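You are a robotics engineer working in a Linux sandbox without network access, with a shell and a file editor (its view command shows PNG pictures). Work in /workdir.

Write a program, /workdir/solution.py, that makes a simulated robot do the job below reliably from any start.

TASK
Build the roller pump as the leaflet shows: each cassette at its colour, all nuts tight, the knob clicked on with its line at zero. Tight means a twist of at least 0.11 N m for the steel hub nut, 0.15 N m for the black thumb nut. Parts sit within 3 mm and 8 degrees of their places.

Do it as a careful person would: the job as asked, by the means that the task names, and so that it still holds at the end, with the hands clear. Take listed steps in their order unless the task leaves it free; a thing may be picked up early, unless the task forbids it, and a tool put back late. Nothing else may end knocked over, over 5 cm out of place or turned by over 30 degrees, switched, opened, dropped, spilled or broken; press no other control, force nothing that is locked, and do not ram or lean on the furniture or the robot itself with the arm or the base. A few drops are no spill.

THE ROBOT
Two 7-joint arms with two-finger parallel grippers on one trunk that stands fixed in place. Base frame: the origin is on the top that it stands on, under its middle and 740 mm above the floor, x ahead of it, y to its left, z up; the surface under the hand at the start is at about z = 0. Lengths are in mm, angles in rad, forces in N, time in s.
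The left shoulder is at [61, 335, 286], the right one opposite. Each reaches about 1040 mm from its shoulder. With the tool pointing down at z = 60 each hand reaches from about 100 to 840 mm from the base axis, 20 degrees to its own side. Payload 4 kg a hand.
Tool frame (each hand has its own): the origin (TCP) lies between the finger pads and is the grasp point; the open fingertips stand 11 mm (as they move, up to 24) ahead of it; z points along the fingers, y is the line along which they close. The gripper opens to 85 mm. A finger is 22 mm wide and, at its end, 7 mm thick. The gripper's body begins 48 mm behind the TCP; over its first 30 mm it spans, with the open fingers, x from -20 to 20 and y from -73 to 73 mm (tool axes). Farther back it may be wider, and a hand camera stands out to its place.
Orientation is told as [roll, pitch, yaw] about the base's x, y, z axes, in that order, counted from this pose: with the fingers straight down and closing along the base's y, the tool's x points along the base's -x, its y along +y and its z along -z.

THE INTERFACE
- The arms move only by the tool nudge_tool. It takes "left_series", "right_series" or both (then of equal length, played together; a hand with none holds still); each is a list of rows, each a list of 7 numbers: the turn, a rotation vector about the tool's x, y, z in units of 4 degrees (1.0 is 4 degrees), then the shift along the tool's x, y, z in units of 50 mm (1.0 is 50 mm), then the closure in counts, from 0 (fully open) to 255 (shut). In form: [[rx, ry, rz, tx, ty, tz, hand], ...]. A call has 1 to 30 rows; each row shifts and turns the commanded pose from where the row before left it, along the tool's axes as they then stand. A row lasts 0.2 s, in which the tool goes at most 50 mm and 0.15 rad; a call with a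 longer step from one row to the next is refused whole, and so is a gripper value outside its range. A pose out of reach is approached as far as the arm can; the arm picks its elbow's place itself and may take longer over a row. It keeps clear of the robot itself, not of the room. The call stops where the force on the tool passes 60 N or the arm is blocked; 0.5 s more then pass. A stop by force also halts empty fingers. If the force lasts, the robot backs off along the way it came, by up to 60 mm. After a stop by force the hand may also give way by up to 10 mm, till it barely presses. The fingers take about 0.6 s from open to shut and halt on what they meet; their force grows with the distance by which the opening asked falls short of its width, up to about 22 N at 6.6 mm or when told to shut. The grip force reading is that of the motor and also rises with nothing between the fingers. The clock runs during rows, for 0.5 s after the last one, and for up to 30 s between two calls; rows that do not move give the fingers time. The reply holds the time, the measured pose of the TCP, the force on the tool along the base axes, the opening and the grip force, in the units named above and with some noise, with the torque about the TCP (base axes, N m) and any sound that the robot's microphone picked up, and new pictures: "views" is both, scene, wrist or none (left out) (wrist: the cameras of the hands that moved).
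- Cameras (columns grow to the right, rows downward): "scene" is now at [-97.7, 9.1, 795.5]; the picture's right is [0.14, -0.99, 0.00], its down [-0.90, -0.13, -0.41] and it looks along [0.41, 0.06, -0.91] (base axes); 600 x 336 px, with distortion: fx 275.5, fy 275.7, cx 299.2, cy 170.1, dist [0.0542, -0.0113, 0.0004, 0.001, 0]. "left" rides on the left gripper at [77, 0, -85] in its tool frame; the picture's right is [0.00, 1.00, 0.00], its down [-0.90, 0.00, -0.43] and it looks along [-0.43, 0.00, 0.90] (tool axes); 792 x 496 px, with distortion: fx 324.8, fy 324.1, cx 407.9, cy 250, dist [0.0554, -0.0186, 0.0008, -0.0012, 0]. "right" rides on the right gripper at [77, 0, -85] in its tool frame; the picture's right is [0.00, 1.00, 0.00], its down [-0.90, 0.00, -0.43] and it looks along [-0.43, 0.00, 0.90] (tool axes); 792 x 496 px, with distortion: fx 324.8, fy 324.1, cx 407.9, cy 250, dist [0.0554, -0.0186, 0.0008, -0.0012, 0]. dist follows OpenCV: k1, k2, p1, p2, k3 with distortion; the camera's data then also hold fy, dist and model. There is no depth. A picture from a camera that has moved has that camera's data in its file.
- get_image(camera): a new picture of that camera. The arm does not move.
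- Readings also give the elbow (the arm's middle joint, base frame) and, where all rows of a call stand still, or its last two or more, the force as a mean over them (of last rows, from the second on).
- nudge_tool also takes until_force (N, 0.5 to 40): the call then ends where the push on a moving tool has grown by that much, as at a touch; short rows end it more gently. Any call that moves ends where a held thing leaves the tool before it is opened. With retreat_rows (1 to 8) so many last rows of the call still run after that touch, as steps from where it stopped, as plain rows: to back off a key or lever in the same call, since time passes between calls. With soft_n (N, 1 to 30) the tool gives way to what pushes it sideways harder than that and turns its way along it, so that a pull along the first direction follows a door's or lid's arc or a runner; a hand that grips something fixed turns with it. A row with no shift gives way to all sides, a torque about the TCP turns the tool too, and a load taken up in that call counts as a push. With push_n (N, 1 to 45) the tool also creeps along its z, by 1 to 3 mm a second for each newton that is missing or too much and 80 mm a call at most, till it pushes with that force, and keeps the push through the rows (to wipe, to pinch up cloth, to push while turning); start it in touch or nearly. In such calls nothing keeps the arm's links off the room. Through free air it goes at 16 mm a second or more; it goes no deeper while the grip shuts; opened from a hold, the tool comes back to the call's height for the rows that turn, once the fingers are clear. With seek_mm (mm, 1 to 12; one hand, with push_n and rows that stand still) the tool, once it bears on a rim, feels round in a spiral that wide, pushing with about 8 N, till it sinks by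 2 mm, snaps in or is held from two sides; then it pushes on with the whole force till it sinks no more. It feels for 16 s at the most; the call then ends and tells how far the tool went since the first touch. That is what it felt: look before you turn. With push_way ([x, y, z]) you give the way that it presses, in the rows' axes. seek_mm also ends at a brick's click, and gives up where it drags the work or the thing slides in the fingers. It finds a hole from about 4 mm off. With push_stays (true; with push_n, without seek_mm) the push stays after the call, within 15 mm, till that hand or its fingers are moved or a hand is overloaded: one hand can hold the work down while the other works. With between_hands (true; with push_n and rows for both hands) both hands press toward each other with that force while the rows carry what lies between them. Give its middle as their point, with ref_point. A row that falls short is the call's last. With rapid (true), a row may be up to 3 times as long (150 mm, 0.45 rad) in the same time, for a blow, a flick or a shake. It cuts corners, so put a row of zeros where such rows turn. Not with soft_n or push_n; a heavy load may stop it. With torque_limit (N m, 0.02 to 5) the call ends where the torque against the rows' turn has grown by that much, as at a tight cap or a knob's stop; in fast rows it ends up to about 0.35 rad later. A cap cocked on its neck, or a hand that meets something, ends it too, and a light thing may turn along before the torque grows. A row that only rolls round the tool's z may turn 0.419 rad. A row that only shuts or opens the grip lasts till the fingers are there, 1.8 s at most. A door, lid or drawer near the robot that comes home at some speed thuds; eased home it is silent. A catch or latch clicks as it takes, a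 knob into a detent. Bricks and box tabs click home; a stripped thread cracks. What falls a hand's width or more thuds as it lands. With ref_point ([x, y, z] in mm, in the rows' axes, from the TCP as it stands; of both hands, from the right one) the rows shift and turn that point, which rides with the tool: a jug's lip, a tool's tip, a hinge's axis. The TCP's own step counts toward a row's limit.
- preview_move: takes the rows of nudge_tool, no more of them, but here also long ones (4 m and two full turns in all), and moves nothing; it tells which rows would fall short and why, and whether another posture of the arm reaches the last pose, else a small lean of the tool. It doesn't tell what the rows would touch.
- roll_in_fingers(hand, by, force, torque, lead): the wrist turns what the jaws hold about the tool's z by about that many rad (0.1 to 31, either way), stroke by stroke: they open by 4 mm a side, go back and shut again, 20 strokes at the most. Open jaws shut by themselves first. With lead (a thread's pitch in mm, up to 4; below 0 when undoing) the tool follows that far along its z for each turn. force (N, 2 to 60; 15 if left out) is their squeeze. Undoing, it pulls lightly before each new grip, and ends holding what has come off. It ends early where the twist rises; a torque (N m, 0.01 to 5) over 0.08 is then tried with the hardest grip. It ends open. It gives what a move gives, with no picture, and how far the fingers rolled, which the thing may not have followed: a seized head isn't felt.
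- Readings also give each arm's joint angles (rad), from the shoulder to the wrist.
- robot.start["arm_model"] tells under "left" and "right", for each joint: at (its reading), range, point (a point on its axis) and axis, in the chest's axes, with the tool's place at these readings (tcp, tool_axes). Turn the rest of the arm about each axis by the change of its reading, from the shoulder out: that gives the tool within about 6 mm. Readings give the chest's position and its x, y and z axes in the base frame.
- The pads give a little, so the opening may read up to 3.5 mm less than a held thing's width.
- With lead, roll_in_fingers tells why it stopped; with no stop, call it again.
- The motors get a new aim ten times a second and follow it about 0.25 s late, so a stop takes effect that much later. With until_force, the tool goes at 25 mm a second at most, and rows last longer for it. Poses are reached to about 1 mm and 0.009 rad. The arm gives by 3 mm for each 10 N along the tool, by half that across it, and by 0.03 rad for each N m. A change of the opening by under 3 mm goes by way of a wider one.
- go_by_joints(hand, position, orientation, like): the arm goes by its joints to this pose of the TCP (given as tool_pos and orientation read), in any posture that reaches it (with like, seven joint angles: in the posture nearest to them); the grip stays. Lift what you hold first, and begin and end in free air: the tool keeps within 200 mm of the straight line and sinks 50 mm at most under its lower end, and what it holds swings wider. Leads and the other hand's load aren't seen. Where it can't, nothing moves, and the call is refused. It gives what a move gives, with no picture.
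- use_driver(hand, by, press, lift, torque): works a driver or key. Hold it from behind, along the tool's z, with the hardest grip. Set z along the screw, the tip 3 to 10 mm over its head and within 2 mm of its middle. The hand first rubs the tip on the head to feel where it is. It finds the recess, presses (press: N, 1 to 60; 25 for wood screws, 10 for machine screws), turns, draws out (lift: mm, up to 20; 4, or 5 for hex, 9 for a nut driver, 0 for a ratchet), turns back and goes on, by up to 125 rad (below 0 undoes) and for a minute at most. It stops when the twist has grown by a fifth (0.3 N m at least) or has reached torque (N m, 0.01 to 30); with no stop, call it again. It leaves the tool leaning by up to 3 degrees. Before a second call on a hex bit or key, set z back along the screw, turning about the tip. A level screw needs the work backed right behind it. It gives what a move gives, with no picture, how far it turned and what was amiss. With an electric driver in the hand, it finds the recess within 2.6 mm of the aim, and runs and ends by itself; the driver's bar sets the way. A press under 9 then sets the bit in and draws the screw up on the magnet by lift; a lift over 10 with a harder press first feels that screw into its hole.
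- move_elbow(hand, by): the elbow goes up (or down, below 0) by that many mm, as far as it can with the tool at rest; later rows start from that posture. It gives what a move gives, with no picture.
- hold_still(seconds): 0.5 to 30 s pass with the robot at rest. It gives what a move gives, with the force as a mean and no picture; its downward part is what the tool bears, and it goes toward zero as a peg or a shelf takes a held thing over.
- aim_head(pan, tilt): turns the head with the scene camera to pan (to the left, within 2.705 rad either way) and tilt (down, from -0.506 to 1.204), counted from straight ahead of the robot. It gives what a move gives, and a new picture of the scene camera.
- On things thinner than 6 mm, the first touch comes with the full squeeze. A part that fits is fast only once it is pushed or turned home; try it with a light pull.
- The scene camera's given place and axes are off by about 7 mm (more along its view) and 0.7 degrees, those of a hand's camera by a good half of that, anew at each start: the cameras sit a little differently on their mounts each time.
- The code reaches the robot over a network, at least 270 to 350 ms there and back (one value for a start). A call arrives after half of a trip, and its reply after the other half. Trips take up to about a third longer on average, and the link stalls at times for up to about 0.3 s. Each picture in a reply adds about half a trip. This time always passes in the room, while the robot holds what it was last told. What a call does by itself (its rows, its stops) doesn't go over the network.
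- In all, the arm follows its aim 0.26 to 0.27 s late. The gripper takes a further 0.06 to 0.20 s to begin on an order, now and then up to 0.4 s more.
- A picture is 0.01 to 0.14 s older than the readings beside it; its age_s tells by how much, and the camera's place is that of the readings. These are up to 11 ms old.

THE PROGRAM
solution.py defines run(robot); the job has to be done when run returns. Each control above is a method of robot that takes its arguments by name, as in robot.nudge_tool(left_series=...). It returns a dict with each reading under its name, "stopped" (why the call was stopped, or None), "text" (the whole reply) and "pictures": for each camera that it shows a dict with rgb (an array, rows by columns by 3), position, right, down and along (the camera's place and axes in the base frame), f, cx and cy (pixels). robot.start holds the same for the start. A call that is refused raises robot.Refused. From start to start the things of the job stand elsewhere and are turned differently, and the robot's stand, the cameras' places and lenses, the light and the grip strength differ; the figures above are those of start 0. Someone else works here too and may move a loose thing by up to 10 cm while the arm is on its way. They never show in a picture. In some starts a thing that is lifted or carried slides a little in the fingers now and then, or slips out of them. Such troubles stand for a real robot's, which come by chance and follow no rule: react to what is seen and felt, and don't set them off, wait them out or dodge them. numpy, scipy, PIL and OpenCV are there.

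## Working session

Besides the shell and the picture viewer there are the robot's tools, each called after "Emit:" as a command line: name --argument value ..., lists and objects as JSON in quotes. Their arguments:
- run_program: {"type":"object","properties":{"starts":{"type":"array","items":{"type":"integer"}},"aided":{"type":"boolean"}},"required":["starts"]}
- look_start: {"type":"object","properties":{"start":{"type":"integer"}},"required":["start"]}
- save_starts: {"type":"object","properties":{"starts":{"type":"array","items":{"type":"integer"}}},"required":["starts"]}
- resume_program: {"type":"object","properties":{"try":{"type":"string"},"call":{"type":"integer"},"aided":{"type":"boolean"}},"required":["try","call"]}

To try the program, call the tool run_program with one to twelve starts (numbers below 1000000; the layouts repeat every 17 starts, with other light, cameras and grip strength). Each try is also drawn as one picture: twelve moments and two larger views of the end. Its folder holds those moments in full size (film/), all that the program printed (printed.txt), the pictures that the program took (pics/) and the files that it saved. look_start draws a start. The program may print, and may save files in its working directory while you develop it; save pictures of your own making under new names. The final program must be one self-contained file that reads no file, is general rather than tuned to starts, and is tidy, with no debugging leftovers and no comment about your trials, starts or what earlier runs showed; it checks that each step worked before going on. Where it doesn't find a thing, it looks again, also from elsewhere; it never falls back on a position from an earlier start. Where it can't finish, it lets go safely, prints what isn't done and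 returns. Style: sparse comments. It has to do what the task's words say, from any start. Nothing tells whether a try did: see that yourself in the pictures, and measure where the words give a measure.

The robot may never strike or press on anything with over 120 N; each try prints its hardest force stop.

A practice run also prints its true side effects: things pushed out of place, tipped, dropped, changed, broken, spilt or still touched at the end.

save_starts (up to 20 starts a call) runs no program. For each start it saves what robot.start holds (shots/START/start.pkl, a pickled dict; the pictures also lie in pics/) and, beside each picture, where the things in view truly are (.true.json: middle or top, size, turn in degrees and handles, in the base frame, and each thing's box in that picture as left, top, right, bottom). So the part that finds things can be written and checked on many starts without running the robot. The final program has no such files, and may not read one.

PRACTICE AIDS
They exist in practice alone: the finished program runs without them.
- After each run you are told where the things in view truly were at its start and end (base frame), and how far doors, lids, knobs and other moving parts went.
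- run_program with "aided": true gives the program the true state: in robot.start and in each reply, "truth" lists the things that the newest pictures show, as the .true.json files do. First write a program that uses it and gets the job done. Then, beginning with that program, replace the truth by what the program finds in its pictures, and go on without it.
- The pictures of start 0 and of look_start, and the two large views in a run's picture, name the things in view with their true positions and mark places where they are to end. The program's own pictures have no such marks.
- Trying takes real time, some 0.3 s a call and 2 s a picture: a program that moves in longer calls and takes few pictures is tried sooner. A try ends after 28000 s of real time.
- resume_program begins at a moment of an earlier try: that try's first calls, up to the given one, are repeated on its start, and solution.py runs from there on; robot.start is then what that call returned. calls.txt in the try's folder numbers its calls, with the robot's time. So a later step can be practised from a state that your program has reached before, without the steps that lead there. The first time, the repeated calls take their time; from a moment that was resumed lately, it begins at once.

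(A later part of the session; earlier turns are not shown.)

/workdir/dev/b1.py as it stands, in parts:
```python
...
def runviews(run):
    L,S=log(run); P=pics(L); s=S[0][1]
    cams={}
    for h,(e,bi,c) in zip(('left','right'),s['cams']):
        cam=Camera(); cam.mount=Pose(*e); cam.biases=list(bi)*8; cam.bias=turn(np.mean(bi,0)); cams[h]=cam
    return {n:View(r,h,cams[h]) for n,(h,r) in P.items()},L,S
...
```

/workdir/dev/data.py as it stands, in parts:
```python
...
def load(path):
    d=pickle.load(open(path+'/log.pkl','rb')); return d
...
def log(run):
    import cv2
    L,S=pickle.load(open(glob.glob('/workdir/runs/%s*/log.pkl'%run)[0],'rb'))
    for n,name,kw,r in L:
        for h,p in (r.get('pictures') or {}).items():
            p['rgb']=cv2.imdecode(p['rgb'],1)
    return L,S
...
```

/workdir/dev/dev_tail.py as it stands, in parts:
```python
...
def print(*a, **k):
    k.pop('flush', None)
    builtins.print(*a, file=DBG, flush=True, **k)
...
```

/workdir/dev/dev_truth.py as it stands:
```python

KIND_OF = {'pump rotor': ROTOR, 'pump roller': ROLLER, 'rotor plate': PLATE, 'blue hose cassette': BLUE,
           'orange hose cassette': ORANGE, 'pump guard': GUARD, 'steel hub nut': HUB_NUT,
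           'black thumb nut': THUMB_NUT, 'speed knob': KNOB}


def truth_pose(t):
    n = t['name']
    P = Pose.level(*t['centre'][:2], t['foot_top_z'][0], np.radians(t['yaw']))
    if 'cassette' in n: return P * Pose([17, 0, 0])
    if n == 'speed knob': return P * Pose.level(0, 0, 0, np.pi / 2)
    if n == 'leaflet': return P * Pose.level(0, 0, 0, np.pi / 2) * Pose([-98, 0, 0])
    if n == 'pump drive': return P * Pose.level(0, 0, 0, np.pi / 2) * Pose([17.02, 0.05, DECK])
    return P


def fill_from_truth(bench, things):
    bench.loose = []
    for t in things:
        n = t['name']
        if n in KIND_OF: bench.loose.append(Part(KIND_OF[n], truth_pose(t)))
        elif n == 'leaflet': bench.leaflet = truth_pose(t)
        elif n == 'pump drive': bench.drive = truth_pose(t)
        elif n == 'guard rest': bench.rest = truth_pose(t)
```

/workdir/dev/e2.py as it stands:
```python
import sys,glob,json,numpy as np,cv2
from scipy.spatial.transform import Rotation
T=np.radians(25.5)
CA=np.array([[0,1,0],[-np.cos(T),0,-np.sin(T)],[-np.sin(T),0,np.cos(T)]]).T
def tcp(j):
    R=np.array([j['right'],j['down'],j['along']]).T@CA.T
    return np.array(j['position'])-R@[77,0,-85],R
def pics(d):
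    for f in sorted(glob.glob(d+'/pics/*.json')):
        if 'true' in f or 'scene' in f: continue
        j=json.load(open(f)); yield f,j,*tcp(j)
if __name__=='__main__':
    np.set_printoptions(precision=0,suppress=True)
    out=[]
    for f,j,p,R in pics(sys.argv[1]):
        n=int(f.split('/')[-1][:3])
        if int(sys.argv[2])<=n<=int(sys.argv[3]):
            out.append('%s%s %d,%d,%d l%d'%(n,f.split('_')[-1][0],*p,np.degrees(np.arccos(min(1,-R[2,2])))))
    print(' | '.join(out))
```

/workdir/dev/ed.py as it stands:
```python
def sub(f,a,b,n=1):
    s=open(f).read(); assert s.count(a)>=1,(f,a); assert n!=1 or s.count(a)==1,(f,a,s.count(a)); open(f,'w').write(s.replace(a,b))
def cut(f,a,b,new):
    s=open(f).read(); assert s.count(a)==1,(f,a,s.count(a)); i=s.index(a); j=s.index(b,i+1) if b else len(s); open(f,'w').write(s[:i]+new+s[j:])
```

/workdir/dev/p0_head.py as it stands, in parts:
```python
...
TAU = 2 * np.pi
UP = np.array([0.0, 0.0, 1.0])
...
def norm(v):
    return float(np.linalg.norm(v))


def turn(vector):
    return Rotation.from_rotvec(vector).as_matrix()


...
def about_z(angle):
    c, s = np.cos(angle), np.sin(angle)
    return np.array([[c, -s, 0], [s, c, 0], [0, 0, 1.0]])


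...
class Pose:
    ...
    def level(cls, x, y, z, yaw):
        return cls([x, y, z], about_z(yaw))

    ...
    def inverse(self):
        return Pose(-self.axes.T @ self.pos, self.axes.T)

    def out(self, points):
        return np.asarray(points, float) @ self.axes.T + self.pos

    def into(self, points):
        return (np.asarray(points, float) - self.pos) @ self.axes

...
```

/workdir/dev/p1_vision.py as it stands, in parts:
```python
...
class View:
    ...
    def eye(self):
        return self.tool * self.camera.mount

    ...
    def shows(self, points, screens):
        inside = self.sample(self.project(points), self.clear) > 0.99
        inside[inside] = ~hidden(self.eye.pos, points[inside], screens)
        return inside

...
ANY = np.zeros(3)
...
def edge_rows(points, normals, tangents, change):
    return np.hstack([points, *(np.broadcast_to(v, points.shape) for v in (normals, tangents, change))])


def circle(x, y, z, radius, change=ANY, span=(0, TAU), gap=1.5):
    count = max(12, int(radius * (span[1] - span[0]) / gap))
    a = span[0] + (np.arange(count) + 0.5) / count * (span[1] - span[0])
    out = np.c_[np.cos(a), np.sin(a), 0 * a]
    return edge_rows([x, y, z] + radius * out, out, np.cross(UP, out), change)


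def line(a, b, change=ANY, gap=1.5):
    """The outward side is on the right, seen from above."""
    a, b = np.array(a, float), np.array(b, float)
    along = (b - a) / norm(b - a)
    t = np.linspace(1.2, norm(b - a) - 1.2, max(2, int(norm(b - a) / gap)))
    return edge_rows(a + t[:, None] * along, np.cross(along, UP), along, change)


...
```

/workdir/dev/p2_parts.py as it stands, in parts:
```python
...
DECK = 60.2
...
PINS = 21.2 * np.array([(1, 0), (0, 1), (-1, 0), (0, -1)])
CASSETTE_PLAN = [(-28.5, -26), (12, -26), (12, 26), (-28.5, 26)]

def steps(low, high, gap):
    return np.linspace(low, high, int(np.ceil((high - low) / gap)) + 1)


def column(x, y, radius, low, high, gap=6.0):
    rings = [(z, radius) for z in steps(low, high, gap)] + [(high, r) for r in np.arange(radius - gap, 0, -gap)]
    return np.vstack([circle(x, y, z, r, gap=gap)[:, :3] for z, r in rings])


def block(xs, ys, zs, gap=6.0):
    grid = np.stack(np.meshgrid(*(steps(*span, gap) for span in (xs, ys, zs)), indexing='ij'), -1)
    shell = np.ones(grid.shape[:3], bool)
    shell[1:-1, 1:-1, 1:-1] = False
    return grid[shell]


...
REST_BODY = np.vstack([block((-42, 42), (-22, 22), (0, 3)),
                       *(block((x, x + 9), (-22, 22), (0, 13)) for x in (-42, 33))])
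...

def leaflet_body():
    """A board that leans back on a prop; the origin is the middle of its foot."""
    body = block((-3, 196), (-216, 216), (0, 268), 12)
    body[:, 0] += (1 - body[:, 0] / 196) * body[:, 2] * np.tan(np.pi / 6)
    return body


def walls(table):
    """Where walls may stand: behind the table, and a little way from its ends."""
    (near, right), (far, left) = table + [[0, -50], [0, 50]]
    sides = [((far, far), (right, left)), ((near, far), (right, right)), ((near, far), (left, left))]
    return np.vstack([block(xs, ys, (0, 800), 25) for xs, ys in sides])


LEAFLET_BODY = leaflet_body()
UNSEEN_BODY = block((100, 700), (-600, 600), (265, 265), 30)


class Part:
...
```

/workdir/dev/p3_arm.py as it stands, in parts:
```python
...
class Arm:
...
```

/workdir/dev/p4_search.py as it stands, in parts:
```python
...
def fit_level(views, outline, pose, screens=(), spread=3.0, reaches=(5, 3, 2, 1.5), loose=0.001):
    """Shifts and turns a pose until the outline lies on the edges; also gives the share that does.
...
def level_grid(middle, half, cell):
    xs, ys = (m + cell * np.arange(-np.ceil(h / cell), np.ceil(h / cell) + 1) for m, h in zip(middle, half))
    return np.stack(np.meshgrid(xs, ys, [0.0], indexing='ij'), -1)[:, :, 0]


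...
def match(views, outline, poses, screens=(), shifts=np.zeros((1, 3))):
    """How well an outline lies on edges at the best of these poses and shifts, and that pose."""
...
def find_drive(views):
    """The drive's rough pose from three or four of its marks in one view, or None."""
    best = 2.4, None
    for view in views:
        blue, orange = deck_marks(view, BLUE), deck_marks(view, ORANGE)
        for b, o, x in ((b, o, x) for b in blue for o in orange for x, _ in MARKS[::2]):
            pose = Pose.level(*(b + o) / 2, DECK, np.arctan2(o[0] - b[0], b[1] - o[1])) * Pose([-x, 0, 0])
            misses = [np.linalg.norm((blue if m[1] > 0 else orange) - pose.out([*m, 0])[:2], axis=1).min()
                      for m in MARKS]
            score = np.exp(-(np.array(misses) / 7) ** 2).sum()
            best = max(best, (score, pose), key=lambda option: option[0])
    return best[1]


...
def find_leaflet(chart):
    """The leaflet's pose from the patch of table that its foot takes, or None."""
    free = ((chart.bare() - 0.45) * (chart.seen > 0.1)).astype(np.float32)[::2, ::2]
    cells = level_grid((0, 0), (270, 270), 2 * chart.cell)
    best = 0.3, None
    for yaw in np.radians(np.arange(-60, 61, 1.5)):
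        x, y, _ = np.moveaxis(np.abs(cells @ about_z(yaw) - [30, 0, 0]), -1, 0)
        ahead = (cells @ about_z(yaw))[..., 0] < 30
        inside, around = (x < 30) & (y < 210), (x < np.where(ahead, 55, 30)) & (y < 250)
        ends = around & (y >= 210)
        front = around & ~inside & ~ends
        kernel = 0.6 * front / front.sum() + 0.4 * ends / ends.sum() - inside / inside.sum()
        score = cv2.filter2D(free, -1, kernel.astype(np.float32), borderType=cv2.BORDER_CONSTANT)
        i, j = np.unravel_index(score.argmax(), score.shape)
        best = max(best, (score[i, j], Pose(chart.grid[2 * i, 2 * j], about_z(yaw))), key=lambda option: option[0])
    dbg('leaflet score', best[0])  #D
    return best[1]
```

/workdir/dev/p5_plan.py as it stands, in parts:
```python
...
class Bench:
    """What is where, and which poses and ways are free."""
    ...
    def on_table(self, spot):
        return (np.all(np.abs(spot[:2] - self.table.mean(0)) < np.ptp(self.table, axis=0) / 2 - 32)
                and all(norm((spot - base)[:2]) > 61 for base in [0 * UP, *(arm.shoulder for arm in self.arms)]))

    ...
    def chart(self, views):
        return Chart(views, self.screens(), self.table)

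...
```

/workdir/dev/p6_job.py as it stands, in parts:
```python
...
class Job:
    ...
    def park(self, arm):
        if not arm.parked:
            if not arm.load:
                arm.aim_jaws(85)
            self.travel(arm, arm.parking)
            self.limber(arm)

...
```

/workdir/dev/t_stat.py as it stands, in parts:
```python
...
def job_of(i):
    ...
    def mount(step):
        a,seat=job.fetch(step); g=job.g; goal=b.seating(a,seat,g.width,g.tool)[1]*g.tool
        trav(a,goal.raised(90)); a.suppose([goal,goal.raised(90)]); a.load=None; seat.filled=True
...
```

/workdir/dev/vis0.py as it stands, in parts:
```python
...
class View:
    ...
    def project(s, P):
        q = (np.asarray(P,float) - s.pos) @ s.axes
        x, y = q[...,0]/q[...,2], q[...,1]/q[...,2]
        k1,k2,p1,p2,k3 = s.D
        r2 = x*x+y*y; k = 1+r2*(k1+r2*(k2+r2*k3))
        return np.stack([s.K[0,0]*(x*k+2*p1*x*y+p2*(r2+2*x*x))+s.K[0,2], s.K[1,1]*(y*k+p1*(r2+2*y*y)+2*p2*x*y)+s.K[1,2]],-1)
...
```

View /tmp/r215.png

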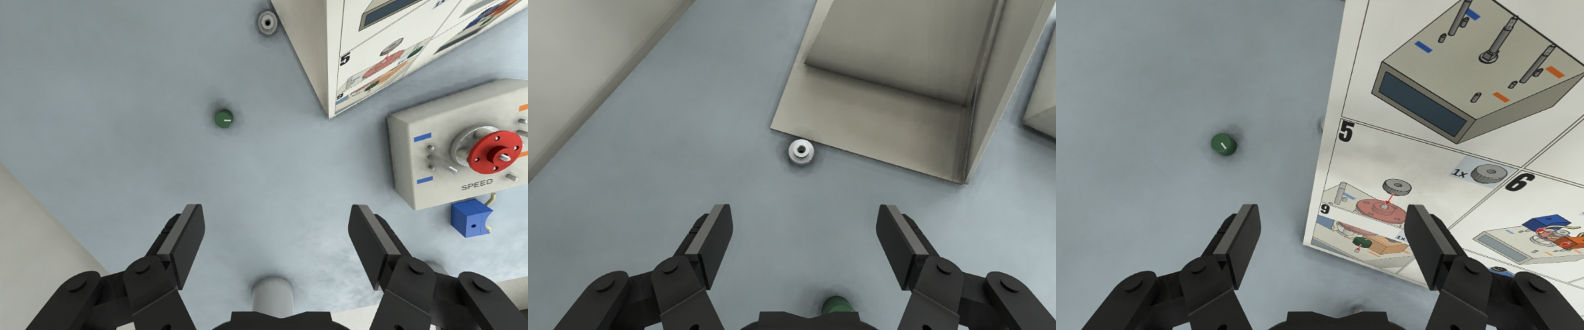

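```bash
cd /workdir/dev; cat t_stat.py; cat b1.py | head -20; cat ed.py
```

```text
"""Planning statistics: plain builds, and tipped parts at random places."""
from data import *
import json,time,os,multiprocessing as mp
os.environ['OMP_NUM_THREADS']='1'
exec(src('p0_head.py','p1_vision.py','p2_parts.py','p3_arm.py','p4_search.py','p5_plan.py','p6_job.py','dev_truth.py'))
np.set_printoptions(precision=0,suppress=True,linewidth=200)
cv2.setNumThreads(1)
def dbg(*a): pass
LAY=pickle.load(open('layouts.pkl','rb'))
def job_of(i):
    class R: start=pickle.load(open(f'../shots/{i}/start.pkl','rb')); Refused=KeyError
    job=Job(R); b=job.bench; fill_from_truth(b,LAY[i]); d=b.drive.pos
    b.table=np.array([[-70,d[1]-700],[d[0]+430,d[1]+700]]); b.walls=walls(b.table)
    for a in job.arms: a.suppose([a.parking]); a.joints=a.linkage.elbow_lifted(a.joints)
    job.story=[]
    def trav(arm,goal):
        way,risk=b.route(arm,goal)
        if risk>=1: job.story.append('RISK%.1f'%risk)
        arm.suppose(way)
    def pick(g):
        a=g.arm; job.park(b.other(a)); job.last_arm=a; a.width=g.width+SPREAD; trav(a,g.goal.backed(HOVER)); a.suppose([g.goal,g.goal.raised(12).backed(93)])
        b.loose.remove(g.part); a.load=g.part; job.g=g; a.width=g.width
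    def set_down(a,place):
        g=job.g; goal=place*g.tool; trav(a,goal.raised(90)); a.suppose([goal,goal.backed(45).raised(60)]); a.load=None
        k=g.part.kind; name=k.name+str(k.upright.lies.index(k))
        if g.landing:
            lies=k.upright.lies; tilt=lambda ax:np.degrees(np.arccos(np.clip(ax[2,2],-1,1)))
            inner=INNER[k]; ax=place.axes@inner
            cand=[l for l in lies if abs(tilt(INNER[l])-tilt(ax))<abs(tilt(inner)-tilt(ax))-1] or [k.upright]
            k=min(cand,key=lambda l:abs(tilt(INNER[l])-tilt(ax))+(30 if k.upright is PLATE and l is not PLATE else 0))
            if k.upright in (PLATE,ROTOR): k=k.upright
            yaw=np.arctan2(ax[1,2],ax[0,2]) if k not in KINDS else place.yaw
            b.loose.append(Part(k,Pose.level(*place.pos[:2],0,yaw)))
        else: b.loose.append(Part(k,Pose.level(*place.pos[:2],0,place.yaw)))
        job.story.append('%s:%s%s'%(a.name[0],'turn ' if g.landing else 'move ',name))
    def slide_out(part):
        for arm,tool,shift in islice(b.slidings(part),20):
            if b.route(arm,tool.backed(HOVER))[1]<1:
                part.pose=Pose(part.pose.pos+shift,part.pose.axes); job.story.append('slide %s'%shift); return True
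        return False
    job.pick,job.set_down,job.travel,job.slide_out=pick,set_down,trav,slide_out
    for a in job.arms: a.unwind=lambda a=a:setattr(a,"joints",a.easy_joints.copy())
    for a in job.arms: a.lift_elbow=lambda a=a:setattr(a,"joints",a.linkage.elbow_lifted(a.joints))
    def mount(step):
        a,seat=job.fetch(step); g=job.g; goal=b.seating(a,seat,g.width,g.tool)[1]*g.tool
        trav(a,goal.raised(90)); a.suppose([goal,goal.raised(90)]); a.load=None; seat.filled=True
    job.mount=mount
    return job
INNER={}
for k in KINDS:
    INNER[k]=np.eye(3)
    for l in k.lies[1:]:
        e=k.solid(np.array([0,0,1e4]))
        P,Q=k.body-k.body.mean(0),l.body-l.body.mean(0); INNER[l]=Rotation.align_vectors(Q,P)[0].as_matrix()
def plain(i):
    job=job_of(i); t0=time.time()
    try:
        for step in job.bench.steps:
            while not all(s.filled for s in step): job.mount(step)
    except (Trouble,Stuck) as e: job.story.append('FAIL %s'%e)
    return i,job.story,round(time.time()-t0)
def tipped(n):
    rng=np.random.default_rng(n); job=job_of([i for i in range(17) if i!=15][n%16]); b=job.bench; t0=time.time()
    k=int(rng.integers(13)); seat=b.seats[k]; step=[s for s in b.steps if seat in s][0]
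    for s in b.seats:
        if s is seat or s not in step and b.seats.index(s)>k: continue
        s.filled=True; b.loose.remove([p for p in b.loose if p.kind is s.kind][0])
    old=[p for p in b.loose if p.kind is seat.kind][0]; b.loose.remove(old)
    lie=seat.kind.lies[int(rng.integers(len(seat.kind.lies)))]
    tree=cKDTree(b.obstacles(job.arms[0]))
    while True:
        at=old.pose.pos+rng.uniform(0,.8)*(b.drive.pos-old.pose.pos)+rng.normal(0,45,3)
        part=Part(lie,Pose.level(*at[:2],0,rng.uniform(0,TAU))); dr=b.drive.into(part.pose.pos)
        if tree.query(part.points)[0].min()>5 and not(-92<dr[0]<58 and abs(dr[1])<80) and b.leaflet.into(part.pose.pos)[0]<0: break
    b.loose.append(part); gap=tree.query(part.points)[0].min(); ok=True
    try: job.mount(step); job.park(job.last_arm)
    except (Trouble,Stuck) as e: job.story.append('FAIL'); ok=False
    return n,ok,lie.name,lie.upright.lies.index(lie),part.pose.pos[:2],round(gap),job.story,round(time.time()-t0)
if __name__=='__main__':
    with mp.Pool(2) as P:
        if sys.argv[1]=='plain':
            for r in P.imap(plain,[*range(15),16]): print(r,flush=True)
        else:
            res=[]
            for r in P.imap(tipped,[int(a) for a in sys.argv[2:]] if len(sys.argv)>3 else range(int(sys.argv[2]))):
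                res.append(r)
                if not r[1] or r[-1]>25 or len(r[-2])>2 or 'RISK' in str(r): print(r,flush=True)
            print(np.mean([r[1] for r in res]),np.mean([r[-1] for r in res]))
import sys,cv2,numpy as np
from data import *
G={'dbg':lambda *a:None}
exec(src('p0_head.py','p1_vision.py','p2_parts.py','p3_arm.py','p4_search.py','p5_plan.py'),G)
globals().update(G)
def runviews(run):
    L,S=log(run); P=pics(L); s=S[0][1]
    cams={}
    for h,(e,bi,c) in zip(('left','right'),s['cams']):
        cam=Camera(); cam.mount=Pose(*e); cam.biases=list(bi)*8; cam.bias=turn(np.mean(bi,0)); cams[h]=cam
    return {n:View(r,h,cams[h]) for n,(h,r) in P.items()},L,S
if __name__=='__main__':
    V,L,S=runviews(sys.argv[1]); pt=[float(a) for a in sys.argv[3].split(',')]
    ns=[int(a) for a in sys.argv[2].split(',')]
    ims=[]
    for n in ns:
        k=min(m for m in V if m>=n)
        im=crop(V[k],pt,float(sys.argv[4]) if len(sys.argv)>4 else 25,300)[0].clip(0,255).astype(np.uint8); cv2.putText(im,str(k),(5,20),0,0.7,(255,0,0),2); ims.append(im)
    print(sorted(V))
    mont(ims,4,1)
def sub(f,a,b,n=1):
    s=open(f).read(); assert s.count(a)>=1,(f,a); assert n!=1 or s.count(a)==1,(f,a,s.count(a)); open(f,'w').write(s.replace(a,b))
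def cut(f,a,b,new):
    s=open(f).read(); assert s.count(a)==1,(f,a,s.count(a)); i=s.index(a); j=s.index(b,i+1) if b else len(s); open(f,'w').write(s[:i]+new+s[j:])
```

```bash
cd /workdir/dev; cat > e4.py <<'EOF'
from e2 import *
f='/workdir/runs/025_start215/pics/336_left'
j=json.load(open(f+'.json')); im=cv2.imread(f+'.png')
K=np.array([[j['f'],0,j['cx']],[0,j['fy'],j['cy']],[0,0,1]]); R=np.array([j['right'],j['down'],j['along']]).T; E=np.array(j['position'])
a=np.radians(12); L=np.array([[np.cos(a),-np.sin(a),0],[np.sin(a),np.cos(a),0],[0,0,1]]); O=np.array([560,-71,0])+L@[-98,0,0]
def on(u,v,z):
    q=cv2.undistortPoints(np.array([[[u,v]]],float),K,np.array(j['dist'],float))[0,0]; r=R@[*q,1]
    return (E+r*(z-E[2])/r[2]-O)@L
np.set_printoptions(precision=1,suppress=True)
for n,u,v,z in [('nut',410,226,14),('rear corner',364,193,3),('front corner',659,275,3),('prop rear',416,94,3),('prop front',660,160,3)]: print(n,on(u,v,z))
print('eye',(E-O)@L)
cv2.imwrite('/tmp/l215.png',cv2.resize(im[0:320,330:792],None,fx=2.4,fy=2.4,interpolation=cv2.INTER_CUBIC))
EOF
python e4.py
```

```text
nut [153.4 228.5  14. ]
rear corner [189.5 212.5   3. ]
front corner [  4.3 209.4   3. ]
prop rear [179.8 130.9   3. ]
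prop front [ 13.1 132.4   3. ]
eye [136.2 288.9 197.1]
```

View /tmp/l215.png

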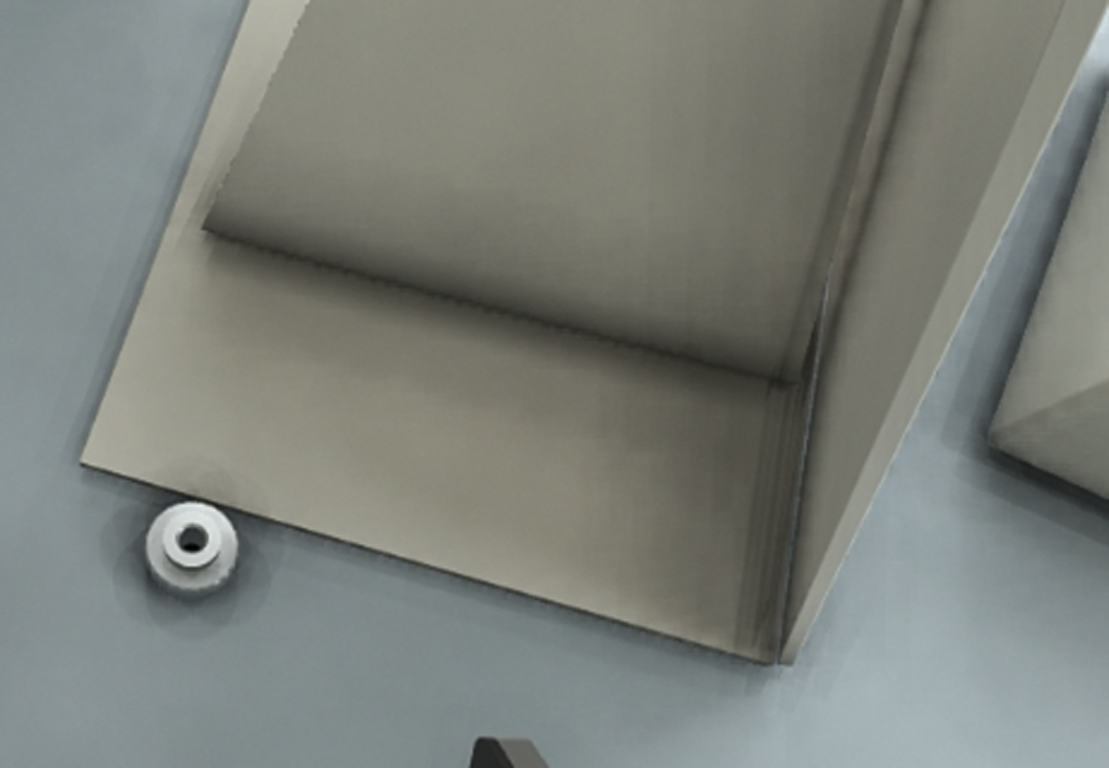

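```bash
cd /workdir/dev; export OMP_NUM_THREADS=1 OPENBLAS_NUM_THREADS=1; cat > b11.py <<'EOF'
from b1 import *
exec(open('dev_truth.py').read())
np.set_printoptions(precision=1,suppress=True,linewidth=200)
E=[]
for f in sorted(glob.glob('/workdir/runs/0[12][8024]_start*/log.pkl')):
    if f.split('/')[-2][:3] not in ('018','020','022','024'): continue
    L,S=pickle.load(open(f,'rb'))
    t=[t for n,name,kw,r in L if r.get('truth') for t in r['truth'] if t['name']=='leaflet'][0]
    T=truth_pose(t); P=Pose(*S[0][1]['leaflet']); e=T.inverse()*P
    E.append([*e.pos[:2],np.degrees(e.yaw)])
E=np.array(E); print(len(E),E.mean(0),E.std(0),E.min(0),E.max(0)); pickle.dump(E,open('leaf_err.pkl','wb'))
EOF
python b11.py
cat > t_edge.py <<'EOF'
"""Dropped parts that have rolled against something."""
from t_stat import *
import t_stat
ERR=pickle.load(open('leaf_err.pkl','rb'))
def true_leaflet():
    b=block((0,3.5),(-210,210),(0,265),3); b[:,0]+=b[:,2]*np.tan(np.pi/6)
    return np.vstack([b,block((0,192),(-210,210),(0,3),3)])
TL=true_leaflet()
def edge(n,show=False):
    rng=np.random.default_rng(n); job=job_of([i for i in range(17) if i!=15][n%16]); b=job.bench; t0=time.time()
    k=int(rng.choice([1,2,3,4,6,6,10,11,12,12,0,5])); seat=b.seats[k]; step=[s for s in b.steps if seat in s][0]
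    for s in b.seats:
        if s is seat or s not in step and b.seats.index(s)>k: continue
        s.filled=True; b.loose.remove([p for p in b.loose if p.kind is s.kind][0])
    old=[p for p in b.loose if p.kind is seat.kind][0]; b.loose.remove(old)
    lie=seat.kind.lies[int(rng.integers(len(seat.kind.lies)))]
    things={'leaflet':b.leaflet.out(TL),'drive':b.drive.out(block((-92,58),(-80,80),(-DECK,0),3)),'trunk':column(0,0,50,0,45,3),
            'base':np.vstack([column(*a.shoulder[:2],46,0,60,3) for a in job.arms]),'parts':np.vstack([b.rest.out(REST_BODY),*(p.points for p in b.loose)])}
    trees={k:cKDTree(v) for k,v in things.items()}
    want=['leaflet','leaflet','drive','parts','leaflet','base','trunk','drive'][n//16%8]
    while True:
        at=old.pose.pos+rng.uniform(0,.8)*(b.drive.pos-old.pose.pos)+rng.normal(0,90,3); way=about_z(rng.uniform(0,TAU))[0]
        part=Part(lie,Pose.level(*at[:2],0,rng.uniform(0,TAU))); dr=b.drive.into(part.pose.pos); lf=b.leaflet.into(part.pose.pos)
        if -92<dr[0]<58 and abs(dr[1])<80 or lf[0]>0 and abs(lf[1])<212 or min(t.query(part.points)[0].min() for t in trees.values())<8 or not b.on_table(part.pose.pos): continue
        gone=0; stop=rng.uniform(1.5,5)
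        while gone<350:
            gaps={k:t.query(part.points,distance_upper_bound=60)[0].min() for k,t in trees.items()}; hit=min(gaps,key=gaps.get)
            if gaps[hit]<stop+.2: break
            d=min(gaps[hit],60)-stop; part.pose=Pose(part.pose.pos+d*way,part.pose.axes); gone+=d
        if gone<350 and hit==want and part.pose.pos[0]>-30: break
    lf=b.leaflet.into(part.pose.pos)[:2]; e=ERR[n%len(ERR)]; b.leaflet=b.leaflet*Pose.level(e[0],e[1],0,np.radians(e[2]))
    b.loose.append(part); ok=True; at=part.pose.pos[:2]
    if show: return job,part,step
    try: job.mount(step); job.park(job.last_arm)
    except (Trouble,Stuck) as e: job.story.append('FAIL'); ok=False
    return n,ok,hit,lie.name,lie.upright.lies.index(lie),lf if hit=='leaflet' else at,job.story,round(time.time()-t0)
if __name__=='__main__':
    with mp.Pool(2) as P:
        res=[]
        for r in P.imap(edge,[int(a) for a in sys.argv[1:]] if len(sys.argv)>2 else range(int(sys.argv[1]))):
            res.append(r)
            if not r[1] or 'RISK' in str(r) or len(sys.argv)>2: print(r,flush=True)
        for h in ('leaflet','drive','parts','base','trunk'): print(h,sum(r[1] for r in res if r[2]==h),'of',sum(r[2]==h for r in res))
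EOF
nohup python t_edge.py 128 > /tmp/edge_old.txt 2>&1 &
sleep 540; cat /tmp/edge_old.txt
```

```text
39 [ 1.5 -1.8  0.1] [1.5 6.7 0.6] [ -2.  -23.6  -1. ] [6.6 5.3 1. ]
(8, False, 'leaflet', 'knob', 0, array([133., 227.]), ['FAIL'], 15)
(11, False, 'leaflet', 'roller', 0, array([ 31., 219.]), ['FAIL'], 15)
(21, False, 'leaflet', 'roller', 1, array([129., 225.]), ['FAIL'], 9)
(31, False, 'leaflet', 'thumb nut', 3, array([  27., -224.]), ['FAIL'], 34)
(34, False, 'drive', 'roller', 0, array([ 278., -110.]), ['FAIL'], 19)
(35, False, 'drive', 'roller', 0, array([236.,   9.]), ['FAIL'], 19)
(37, False, 'drive', 'roller', 1, array([286.,  91.]), ['FAIL'], 11)
(64, False, 'leaflet', 'thumb nut', 3, array([ 105., -224.]), ['FAIL'], 32)
(69, False, 'leaflet', 'roller', 1, array([183., 222.]), ['FAIL'], 8)
(73, False, 'leaflet', 'knob', 1, array([145., 227.]), ['FAIL'], 8)
(78, False, 'leaflet', 'knob', 1, array([135., 225.]), ['FAIL'], 8)
(79, False, 'leaflet', 'roller', 1, array([ 44., 220.]), ['FAIL'], 8)
(81, False, 'base', 'roller', 0, array([108., 302.]), ['FAIL'], 10)
(92, False, 'base', 'hub nut', 2, array([  44., -275.]), ['FAIL'], 6)
(94, False, 'base', 'roller', 0, array([ 73., 274.]), ['FAIL'], 9)
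(95, False, 'base', 'hub nut', 2, array([  80., -274.]), ['FAIL'], 6)
(96, False, 'trunk', 'knob', 2, array([26., 60.]), ['FAIL'], 37)
(97, False, 'trunk', 'roller', 1, array([58., 25.]), ['FAIL'], 8)
(101, False, 'trunk', 'roller', 1, array([ 58., -17.]), ['FAIL'], 8)
(102, False, 'trunk', 'hub nut', 0, array([63., 20.]), ['FAIL'], 13)
(105, False, 'trunk', 'roller', 1, array([44., 43.]), ['FAIL'], 7)
(106, False, 'trunk', 'thumb nut', 3, array([ -1., -64.]), ['FAIL'], 37)
(107, False, 'trunk', 'roller', 1, array([43., 46.]), ['FAIL'], 8)
(108, False, 'trunk', 'roller', 1, array([52., 32.]), ['FAIL'], 8)
(109, False, 'trunk', 'thumb nut', 2, array([ 14., -60.]), ['FAIL'], 8)
(110, False, 'trunk', 'thumb nut', 3, array([ 41., -49.]), ['FAIL'], 35)
(112, False, 'drive', 'roller', 0, array([355.,  90.]), ['FAIL'], 16)
(113, False, 'drive', 'roller', 0, array([189.,  -1.]), ['FAIL'], 14)
(115, False, 'drive', 'thumb nut', 2, array([316., -92.]), ['FAIL'], 12)
(121, False, 'drive', 'roller', 1, array([ 377., -111.]), ['FAIL'], 10)
(125, False, 'drive', 'hub nut', 3, array([132.,  -3.]), ['FAIL'], 34)
(126, False, 'drive', 'roller', 0, array([410., -34.]), ['FAIL'], 15)
leaflet 39 of 48
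drive 23 of 32
parts 16 of 16
base 12 of 16
trunk 6 of 16
```

```bash
cd /workdir/dev; export OMP_NUM_THREADS=1 OPENBLAS_NUM_THREADS=1
cat > t_leaf.py <<'EOF'
from b1 import *
import multiprocessing as mp
exec(open('dev_truth.py').read())
cv2.setNumThreads(1)
np.set_printoptions(precision=1,suppress=True,linewidth=200)
BLUER=np.array([-1,0,1])/np.sqrt(2)
SL=np.array([np.sin(np.pi/6),0,np.cos(np.pi/6)])
OUT=np.vstack([line((0,210,1),(0,-210,1),BLUER,4),*(edge_rows([0,s*210,0]+steps(4,150,2)[:,None]*SL,[0,s,0],SL,BLUER) for s in (1,-1))])
def one(d):
    V,L,S=runviews(d); s=S[0][1]
    views=[V[n] for n in sorted(V) if n<=s['calls']]
    t=[t for n,name,kw,r in L if r.get('truth') for t in r['truth'] if t['name']=='leaflet'][0]
    T=truth_pose(t); P=Pose(*s['leaflet'])
    screens=[(Pose(*s['drive'])*Pose([-17,0,-30]),[76,81,31])]
    Q,share=fit_level(views,lambda eye:OUT,P,screens,10,(26,18,12,8,5,3,2))
    f=lambda P:np.array([*(T.inverse()*P).pos[:2],np.degrees((T.inverse()*P).yaw)])
    return d,f(P),f(Q),round(share,2)
if __name__=='__main__':
    ds=[f.split('/')[-2] for f in sorted(glob.glob('/workdir/runs/0[12][8024]_start*/log.pkl')) if f.split('/')[-2][:3] in ('018','020','022','024')]
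    with mp.Pool(2) as P: R=P.map(one,ds)
    for r in R:
        if abs(r[1][1])>7 or np.abs(r[2]-np.median([q[2] for q in R],0)).max()>2: print(*r)
    E=np.array([r[2] for r in R]); print(len(E),E.mean(0),E.std(0),E.min(0),E.max(0),sorted(r[3] for r in R)[::6])
EOF
time python t_leaf.py
```

```text
018_start130 [ 1.1  1.2 -0. ] [2.5 0.7 0.5] 0.27
018_start132 [3.9 0.7 0.5] [2.1 2.2 0.3] 0.17
018_start133 [-2.   1.7 -1. ] [1.9 0.9 0.2] 0.35
018_start134 [ 1.9 -4.3  0.5] [2.4 2.  0.2] 0.29
018_start135 [1.8 3.6 0.5] [ 2.2 -3.6  0.5] 0.34
018_start136 [ 1.6  2.3 -0.5] [ 2.3  2.2 -0.1] 0.27
018_start138 [  6.6 -23.6  -0.5] [  2.  -21.6  -0.6] 0.17
020_start138 [  1.7 -22.4  -0.5] [  1.6 -22.9  -0.4] 0.19
020_start141 [-0.4  1.5  0. ] [1.9 3.5 0. ] 0.21
020_start145 [1.9 1.7 0.5] [ 2.4  5.4 -0.3] 0.23
020_start147 [ 1.1  1.2 -0. ] [2.5 0.9 0.5] 0.34
020_start509 [1.8 3.6 0.5] [ 2.  -3.6  0.4] 0.3
022_start149 [3.9 0.7 0.5] [ 2.1 -3.5  0.4] 0.21
022_start150 [ 2.9 -3.3  0.5] [1.8 0.9 0.2] 0.32
022_start152 [1.8 3.6 0.5] [ 2.2 -3.6  0.4] 0.34
022_start155 [  1.7 -22.4  -0.5] [  2.  -22.5  -0.4] 0.21
39 [ 2.3 -2.5  0.1] [0.4 6.  0.3] [  1.2 -22.9  -0.6] [3.3 5.4 0.5] [0.17, 0.21, 0.26, 0.28, 0.3, 0.34, 0.36]
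real	0m12.702s
user	0m16.429s
sys	0m7.789s
```

```bash
cd /workdir/dev; export OMP_NUM_THREADS=1 OPENBLAS_NUM_THREADS=1; cat > t_leaf2.py <<'EOF'
from t_leaf import *
rows=[]
for d in sys.argv[1:]:
    V,L,S=runviews(d); s=S[0][1]
    t=[t for n,name,kw,r in L if r.get('truth') for t in r['truth'] if t['name']=='leaflet'][0]
    T=truth_pose(t); ims=[]
    for y in (210,-210):
        pt=T.out([15,y,20]); best=sorted((n for n in V if n<=s['calls'] and V[n].shows(pt[None],[])[0]),key=lambda n:norm(V[n].eye.pos-pt))[:3]
        for n in best+[None]*(3-len(best)):
            if n is None: ims.append(np.zeros((220,220,3),np.uint8)); continue
            v=V[n]; im=cv2.resize(v.rgb.clip(0,255).astype(np.uint8),None,fx=2,fy=2)
            for u in v.project(T.out(OUT[::3,:3])): cv2.circle(im,(int(2*u[0]+.5),int(2*u[1]+.5)),1,(255,0,0),-1)
            c=2*v.project(pt); ims.append(cv2.getRectSubPix(im,(220,220),(float(c[0]),float(c[1]))))
    rows.append(np.hstack(ims))
cv2.imwrite('/tmp/leaf.png',np.vstack(rows)[...,::-1])
EOF
python t_leaf2.py 022_start155 022_start152 020_start145
```

```text
(no output)
```

View /tmp/leaf.png

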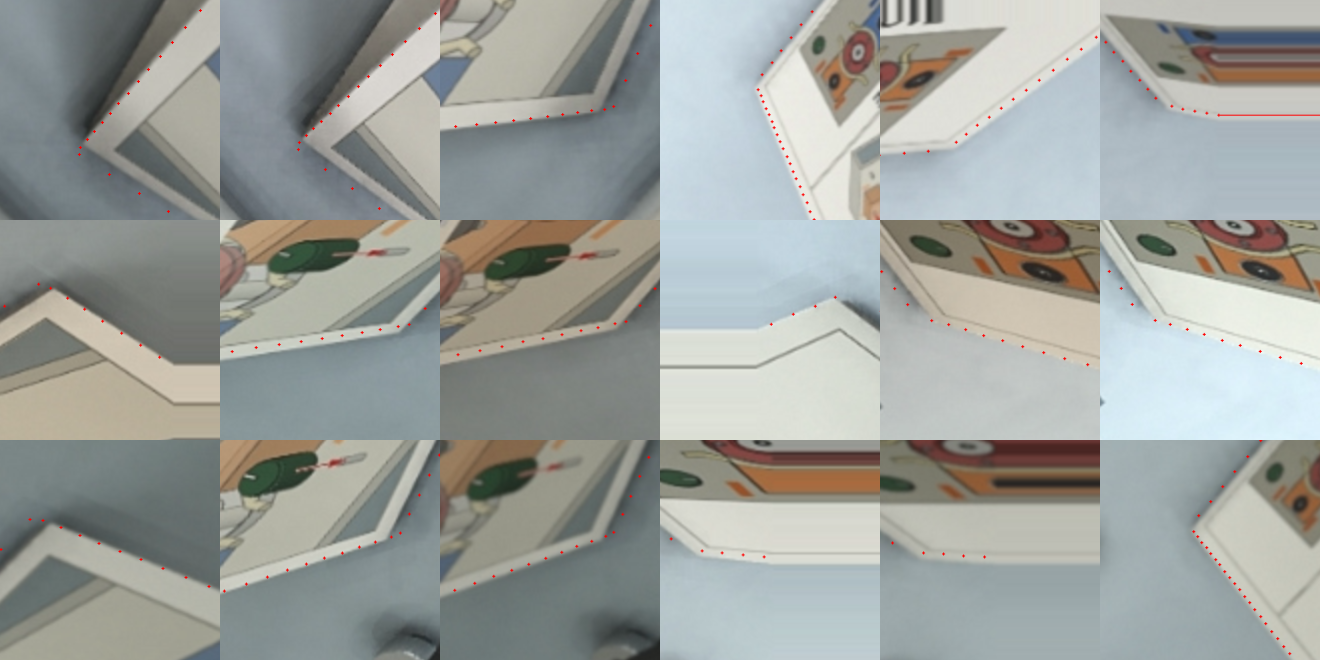

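```bash
cd /workdir/dev; export OMP_NUM_THREADS=1 OPENBLAS_NUM_THREADS=1; cat > t_leaf3.py <<'EOF'
from t_leaf import *
def one(d):
    V,L,S=runviews(d); s=S[0][1]
    views=[V[n] for n in sorted(V) if n<=s['calls']]
    t=[t for n,name,kw,r in L if r.get('truth') for t in r['truth'] if t['name']=='leaflet'][0]
    T=truth_pose(t); P=Pose(*s['leaflet'])
    screens=[(Pose(*s['drive'])*Pose([-17,0,-30]),[76,81,31])]
    def ends(x,w): return np.vstack([edge_rows([x,s*w,0]+steps(6,120,2)[:,None]*SL,[0,s,0],SL,ANY) for s in (1,-1)])
    R=fit_level(views,lambda eye:line((2,200,1),(2,-200,1),ANY,4),T,screens,3)[0]
    sc=[match(views,lambda eye:ends(2,w),[R],screens,steps(-3,3,.5)[:,None]*R.axes[:,1])[0] for w in (208,209,210,211,212,213,214)]
    res=[]
    for w in (210,211,212):
        O=np.vstack([ends(2,w),line((2,200,1),(2,-200,1),ANY,4)])
        e,Q=match(views,lambda eye:O,[P*Pose.level(0,0,0,a) for a in steps(-.025,.025,.006)],screens,level_grid((0,0),(7,30),1).reshape(-1,3)@P.axes.T)
        Q,share=fit_level(views,lambda eye:O,Q,screens,reaches=(3,2,1.5))
        res.append([*(T.inverse()*Q).pos[:2],np.degrees((T.inverse()*Q).yaw),10*e,10*share])
    return d,sc,res
if __name__=='__main__':
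    ds=[f.split('/')[-2] for f in sorted(glob.glob('/workdir/runs/0[12][8024]_start*/log.pkl')) if f.split('/')[-2][:3] in ('018','020','022','024')]
    with mp.Pool(2) as P: R=P.map(one,ds)
    print(10*np.mean([r[1] for r in R],0))
    for k in range(3):
        E=np.array([r[2][k] for r in R]); print(E.mean(0),E.std(0),E.min(0),E.max(0))
EOF
time python t_leaf3.py
```

```text
[4.2 4.3 4.4 4.1 3.8 3.6 3.4]
[-0.1 -0.8  0.2  6.4  5.9] [0.8 2.  0.4 0.4 0.6] [-2.  -5.9 -0.6  4.6  4.5] [1.5 4.8 1.1 6.9 7. ]
[-0.1 -0.   0.2  6.4  5.9] [0.7 2.3 0.4 0.4 0.7] [-2.  -6.6 -0.6  4.6  3.9] [1.5 4.3 1.1 7.  7.2]
[ 0.1 -0.6  0.2  6.2  5.6] [0.5 2.6 0.4 0.4 0.6] [-1.  -7.6 -0.7  4.8  4.1] [1.4 4.  1.1 7.  6.7]
real	0m30.016s
user	0m49.263s
sys	0m8.093s
```

```bash
cd /workdir/dev; export OMP_NUM_THREADS=1 OPENBLAS_NUM_THREADS=1; cat > t_leaf4.py <<'EOF'
from t_leaf import *
A=(24,26,27,28,29,30,31,32,34); W=(208,209,210,211,212); X=(0,2,4)
def one(d):
    V,L,S=runviews(d); s=S[0][1]
    views=[V[n] for n in sorted(V) if n<=s['calls']]
    t=[t for n,name,kw,r in L if r.get('truth') for t in r['truth'] if t['name']=='leaflet'][0]
    T=truth_pose(t)
    screens=[(Pose(*s['drive'])*Pose([-17,0,-30]),[76,81,31])]
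    def ends(x,w,a):
        sl=np.array([np.sin(np.radians(a)),0,np.cos(np.radians(a))])
        return np.vstack([edge_rows([x,s*w,0]+steps(6,200,3)[:,None]*sl,[0,s,0],sl,ANY) for s in (1,-1)])
    R=fit_level(views,lambda eye:line((2,200,1),(2,-200,1),ANY,4),T,screens,3)[0]
    return [[[match(views,lambda eye:ends(x,w,a),[R],screens,steps(-1,1,.5)[:,None]*R.axes[:,1])[0] for w in W] for a in A] for x in X]
if __name__=='__main__':
    ds=[f.split('/')[-2] for f in sorted(glob.glob('/workdir/runs/022_start*/log.pkl'))]
    with mp.Pool(2) as P: R=P.map(one,ds)
    M=10*np.mean(R,0); print(np.hstack([np.array(A)[:,None],*M]))
EOF
time python t_leaf4.py
```

```text
[[24.   2.5  2.8  2.9  2.9  2.7  2.7  3.2  3.4  3.4  3.1  2.9  3.4  3.7  3.6  3.3]
 [26.   2.8  3.3  3.6  3.5  3.2  2.9  3.5  4.1  4.1  3.7  3.   3.6  4.2  4.2  3.9]
 [27.   2.9  3.6  4.2  4.1  3.7  3.   3.8  4.5  4.7  4.2  3.2  3.8  4.3  4.4  4. ]
 [28.   3.   4.   4.9  4.9  4.2  3.   4.   4.9  5.   4.4  3.5  4.   4.4  4.3  3.8]
 [29.   3.1  4.3  5.4  5.5  4.7  3.4  4.   4.7  4.8  4.2  3.8  4.   4.1  3.8  3.3]
 [30.   3.2  4.1  5.1  5.3  4.5  3.7  4.   4.1  3.8  3.4  3.9  3.6  3.3  3.   2.8]
 [31.   3.4  3.9  4.2  4.1  3.6  3.8  3.6  3.3  3.1  2.8  3.4  3.1  2.9  2.7  2.6]
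 [32.   3.4  3.4  3.4  3.3  3.   3.4  3.2  2.9  2.8  2.7  3.   2.7  2.6  2.6  2.6]
 [34.   2.9  2.8  2.8  2.8  2.7  2.7  2.6  2.5  2.5  2.5  2.4  2.3  2.2  2.2  2.3]]
real	0m7.703s
user	0m12.193s
sys	0m2.599s
```

```bash
cd /workdir/dev; export OMP_NUM_THREADS=1 OPENBLAS_NUM_THREADS=1; cp p*.py old22/; python - <<'EOF'
from ed import *
cut('p2_parts.py','def leaflet_body():','def walls(table):','''def leaflet_body():
    """A board that leans back on a base plate and a prop; the origin is the middle of its foot."""
    body = np.vstack([block((-2, 12), (-214, 214), (0, 268), 10), block((12, 192), (-136, 136), (0, 268), 14),
                      block((0, 192), (-212, 212), (3, 3), 7)])
    body[:, 0] += (1 - body[:, 0] / 192) * body[:, 2] * SLOPE[0] / SLOPE[2]
    return body


''')
sub('p2_parts.py','''LEAFLET_BODY = leaflet_body()
''','''LEAFLET_BODY = leaflet_body()
LEAFLET_OUTLINE = np.vstack([line((2, 200, 1), (2, -200, 1), gap=4), *(
    edge_rows([0, s * 210.5, 0] + np.outer(steps(6, 160, 2), SLOPE), [0, s, 0], SLOPE, ANY) for s in (1, -1))])
''')
sub('p2_parts.py','''CASSETTE_PLAN = [''','''SLOPE = turn([0, np.radians(29.5), 0]) @ UP
CASSETTE_PLAN = [''')
sub('p4_search.py','''    """The leaflet's pose from the patch of table that its foot takes, or None."""''','''    """The leaflet's pose from the patch of table that its foot takes and from its edges, or None."""''')
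sub('p4_search.py','''    return best[1]
''' if False else '''    dbg('leaflet score', best[0])  #D
    return best[1]''','''    dbg('leaflet score', best[0])  #D
    rough = best[1]
    if not rough:
        return None
    poses = [rough * Pose.level(0, 0, 0, yaw) for yaw in steps(-0.025, 0.025, 0.006)]
    shifts = level_grid((0, 0), (8, 35), 1).reshape(-1, 3) @ rough.axes.T
    edges, pose = match(chart.views, lambda eye: LEAFLET_OUTLINE, poses, chart.screens, shifts)
    dbg('leaflet edges', edges, rough.into(pose.pos))  #D
    return pose if edges > 0.4 else rough''')
EOF
cat > t_leaf5.py <<'EOF'
from t_leaf import *
import time
def one(d):
    V,L,S=runviews(d); s=S[0][1]
    views=[V[n] for n in sorted(V) if n<=s['calls']]
    t=[t for n,name,kw,r in L if r.get('truth') for t in r['truth'] if t['name']=='leaflet'][0]
    T=truth_pose(t); got=[]
    G['dbg']=lambda *a:got.append(a)
    class R: start=pickle.load(open('../shots/0/start.pkl','rb'))
    b=Bench([Arm(R,'left'),Arm(R,'right')]); b.drive=Pose(*s['drive']); b.table=s['table']
    t0=time.time(); Q=find_leaflet(b.chart(views))
    return [*(T.inverse()*Q).pos[:2],np.degrees((T.inverse()*Q).yaw),10*got[-1][1],time.time()-t0]
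if __name__=='__main__':
    ds=[f.split('/')[-2] for f in sorted(glob.glob('/workdir/runs/0[12][8024]_start*/log.pkl')) if f.split('/')[-2][:3] in ('018','020','022','024')]
    with mp.Pool(2) as P: E=np.array(P.map(one,ds))
    print(E.mean(0),E.std(0),E.min(0),E.max(0)); print(np.sort(E[:,1])); pickle.dump(E[:,:3],open('leaf_err2.pkl','wb'))
EOF
time python t_leaf5.py
```

```text
[ 0.5 -0.5  0.1  6.6  1.1] [0.8 0.8 0.4 0.6 0.6] [-0.7 -2.7 -1.8  4.4  0.9] [4.6 1.  0.7 7.4 4.6]
[-2.7 -2.4 -2.4 -1.6 -1.3 -1.3 -1.1 -1.1 -0.8 -0.8 -0.7 -0.7 -0.7 -0.6 -0.4 -0.4 -0.4 -0.4 -0.4 -0.4 -0.4 -0.3 -0.3 -0.3 -0.3 -0.3 -0.2 -0.1 -0.1 -0.  -0.   0.1  0.1  0.1  0.3  0.3  0.5  0.7  1. ]
real	0m28.751s
user	0m52.685s
sys	0m2.364s
```

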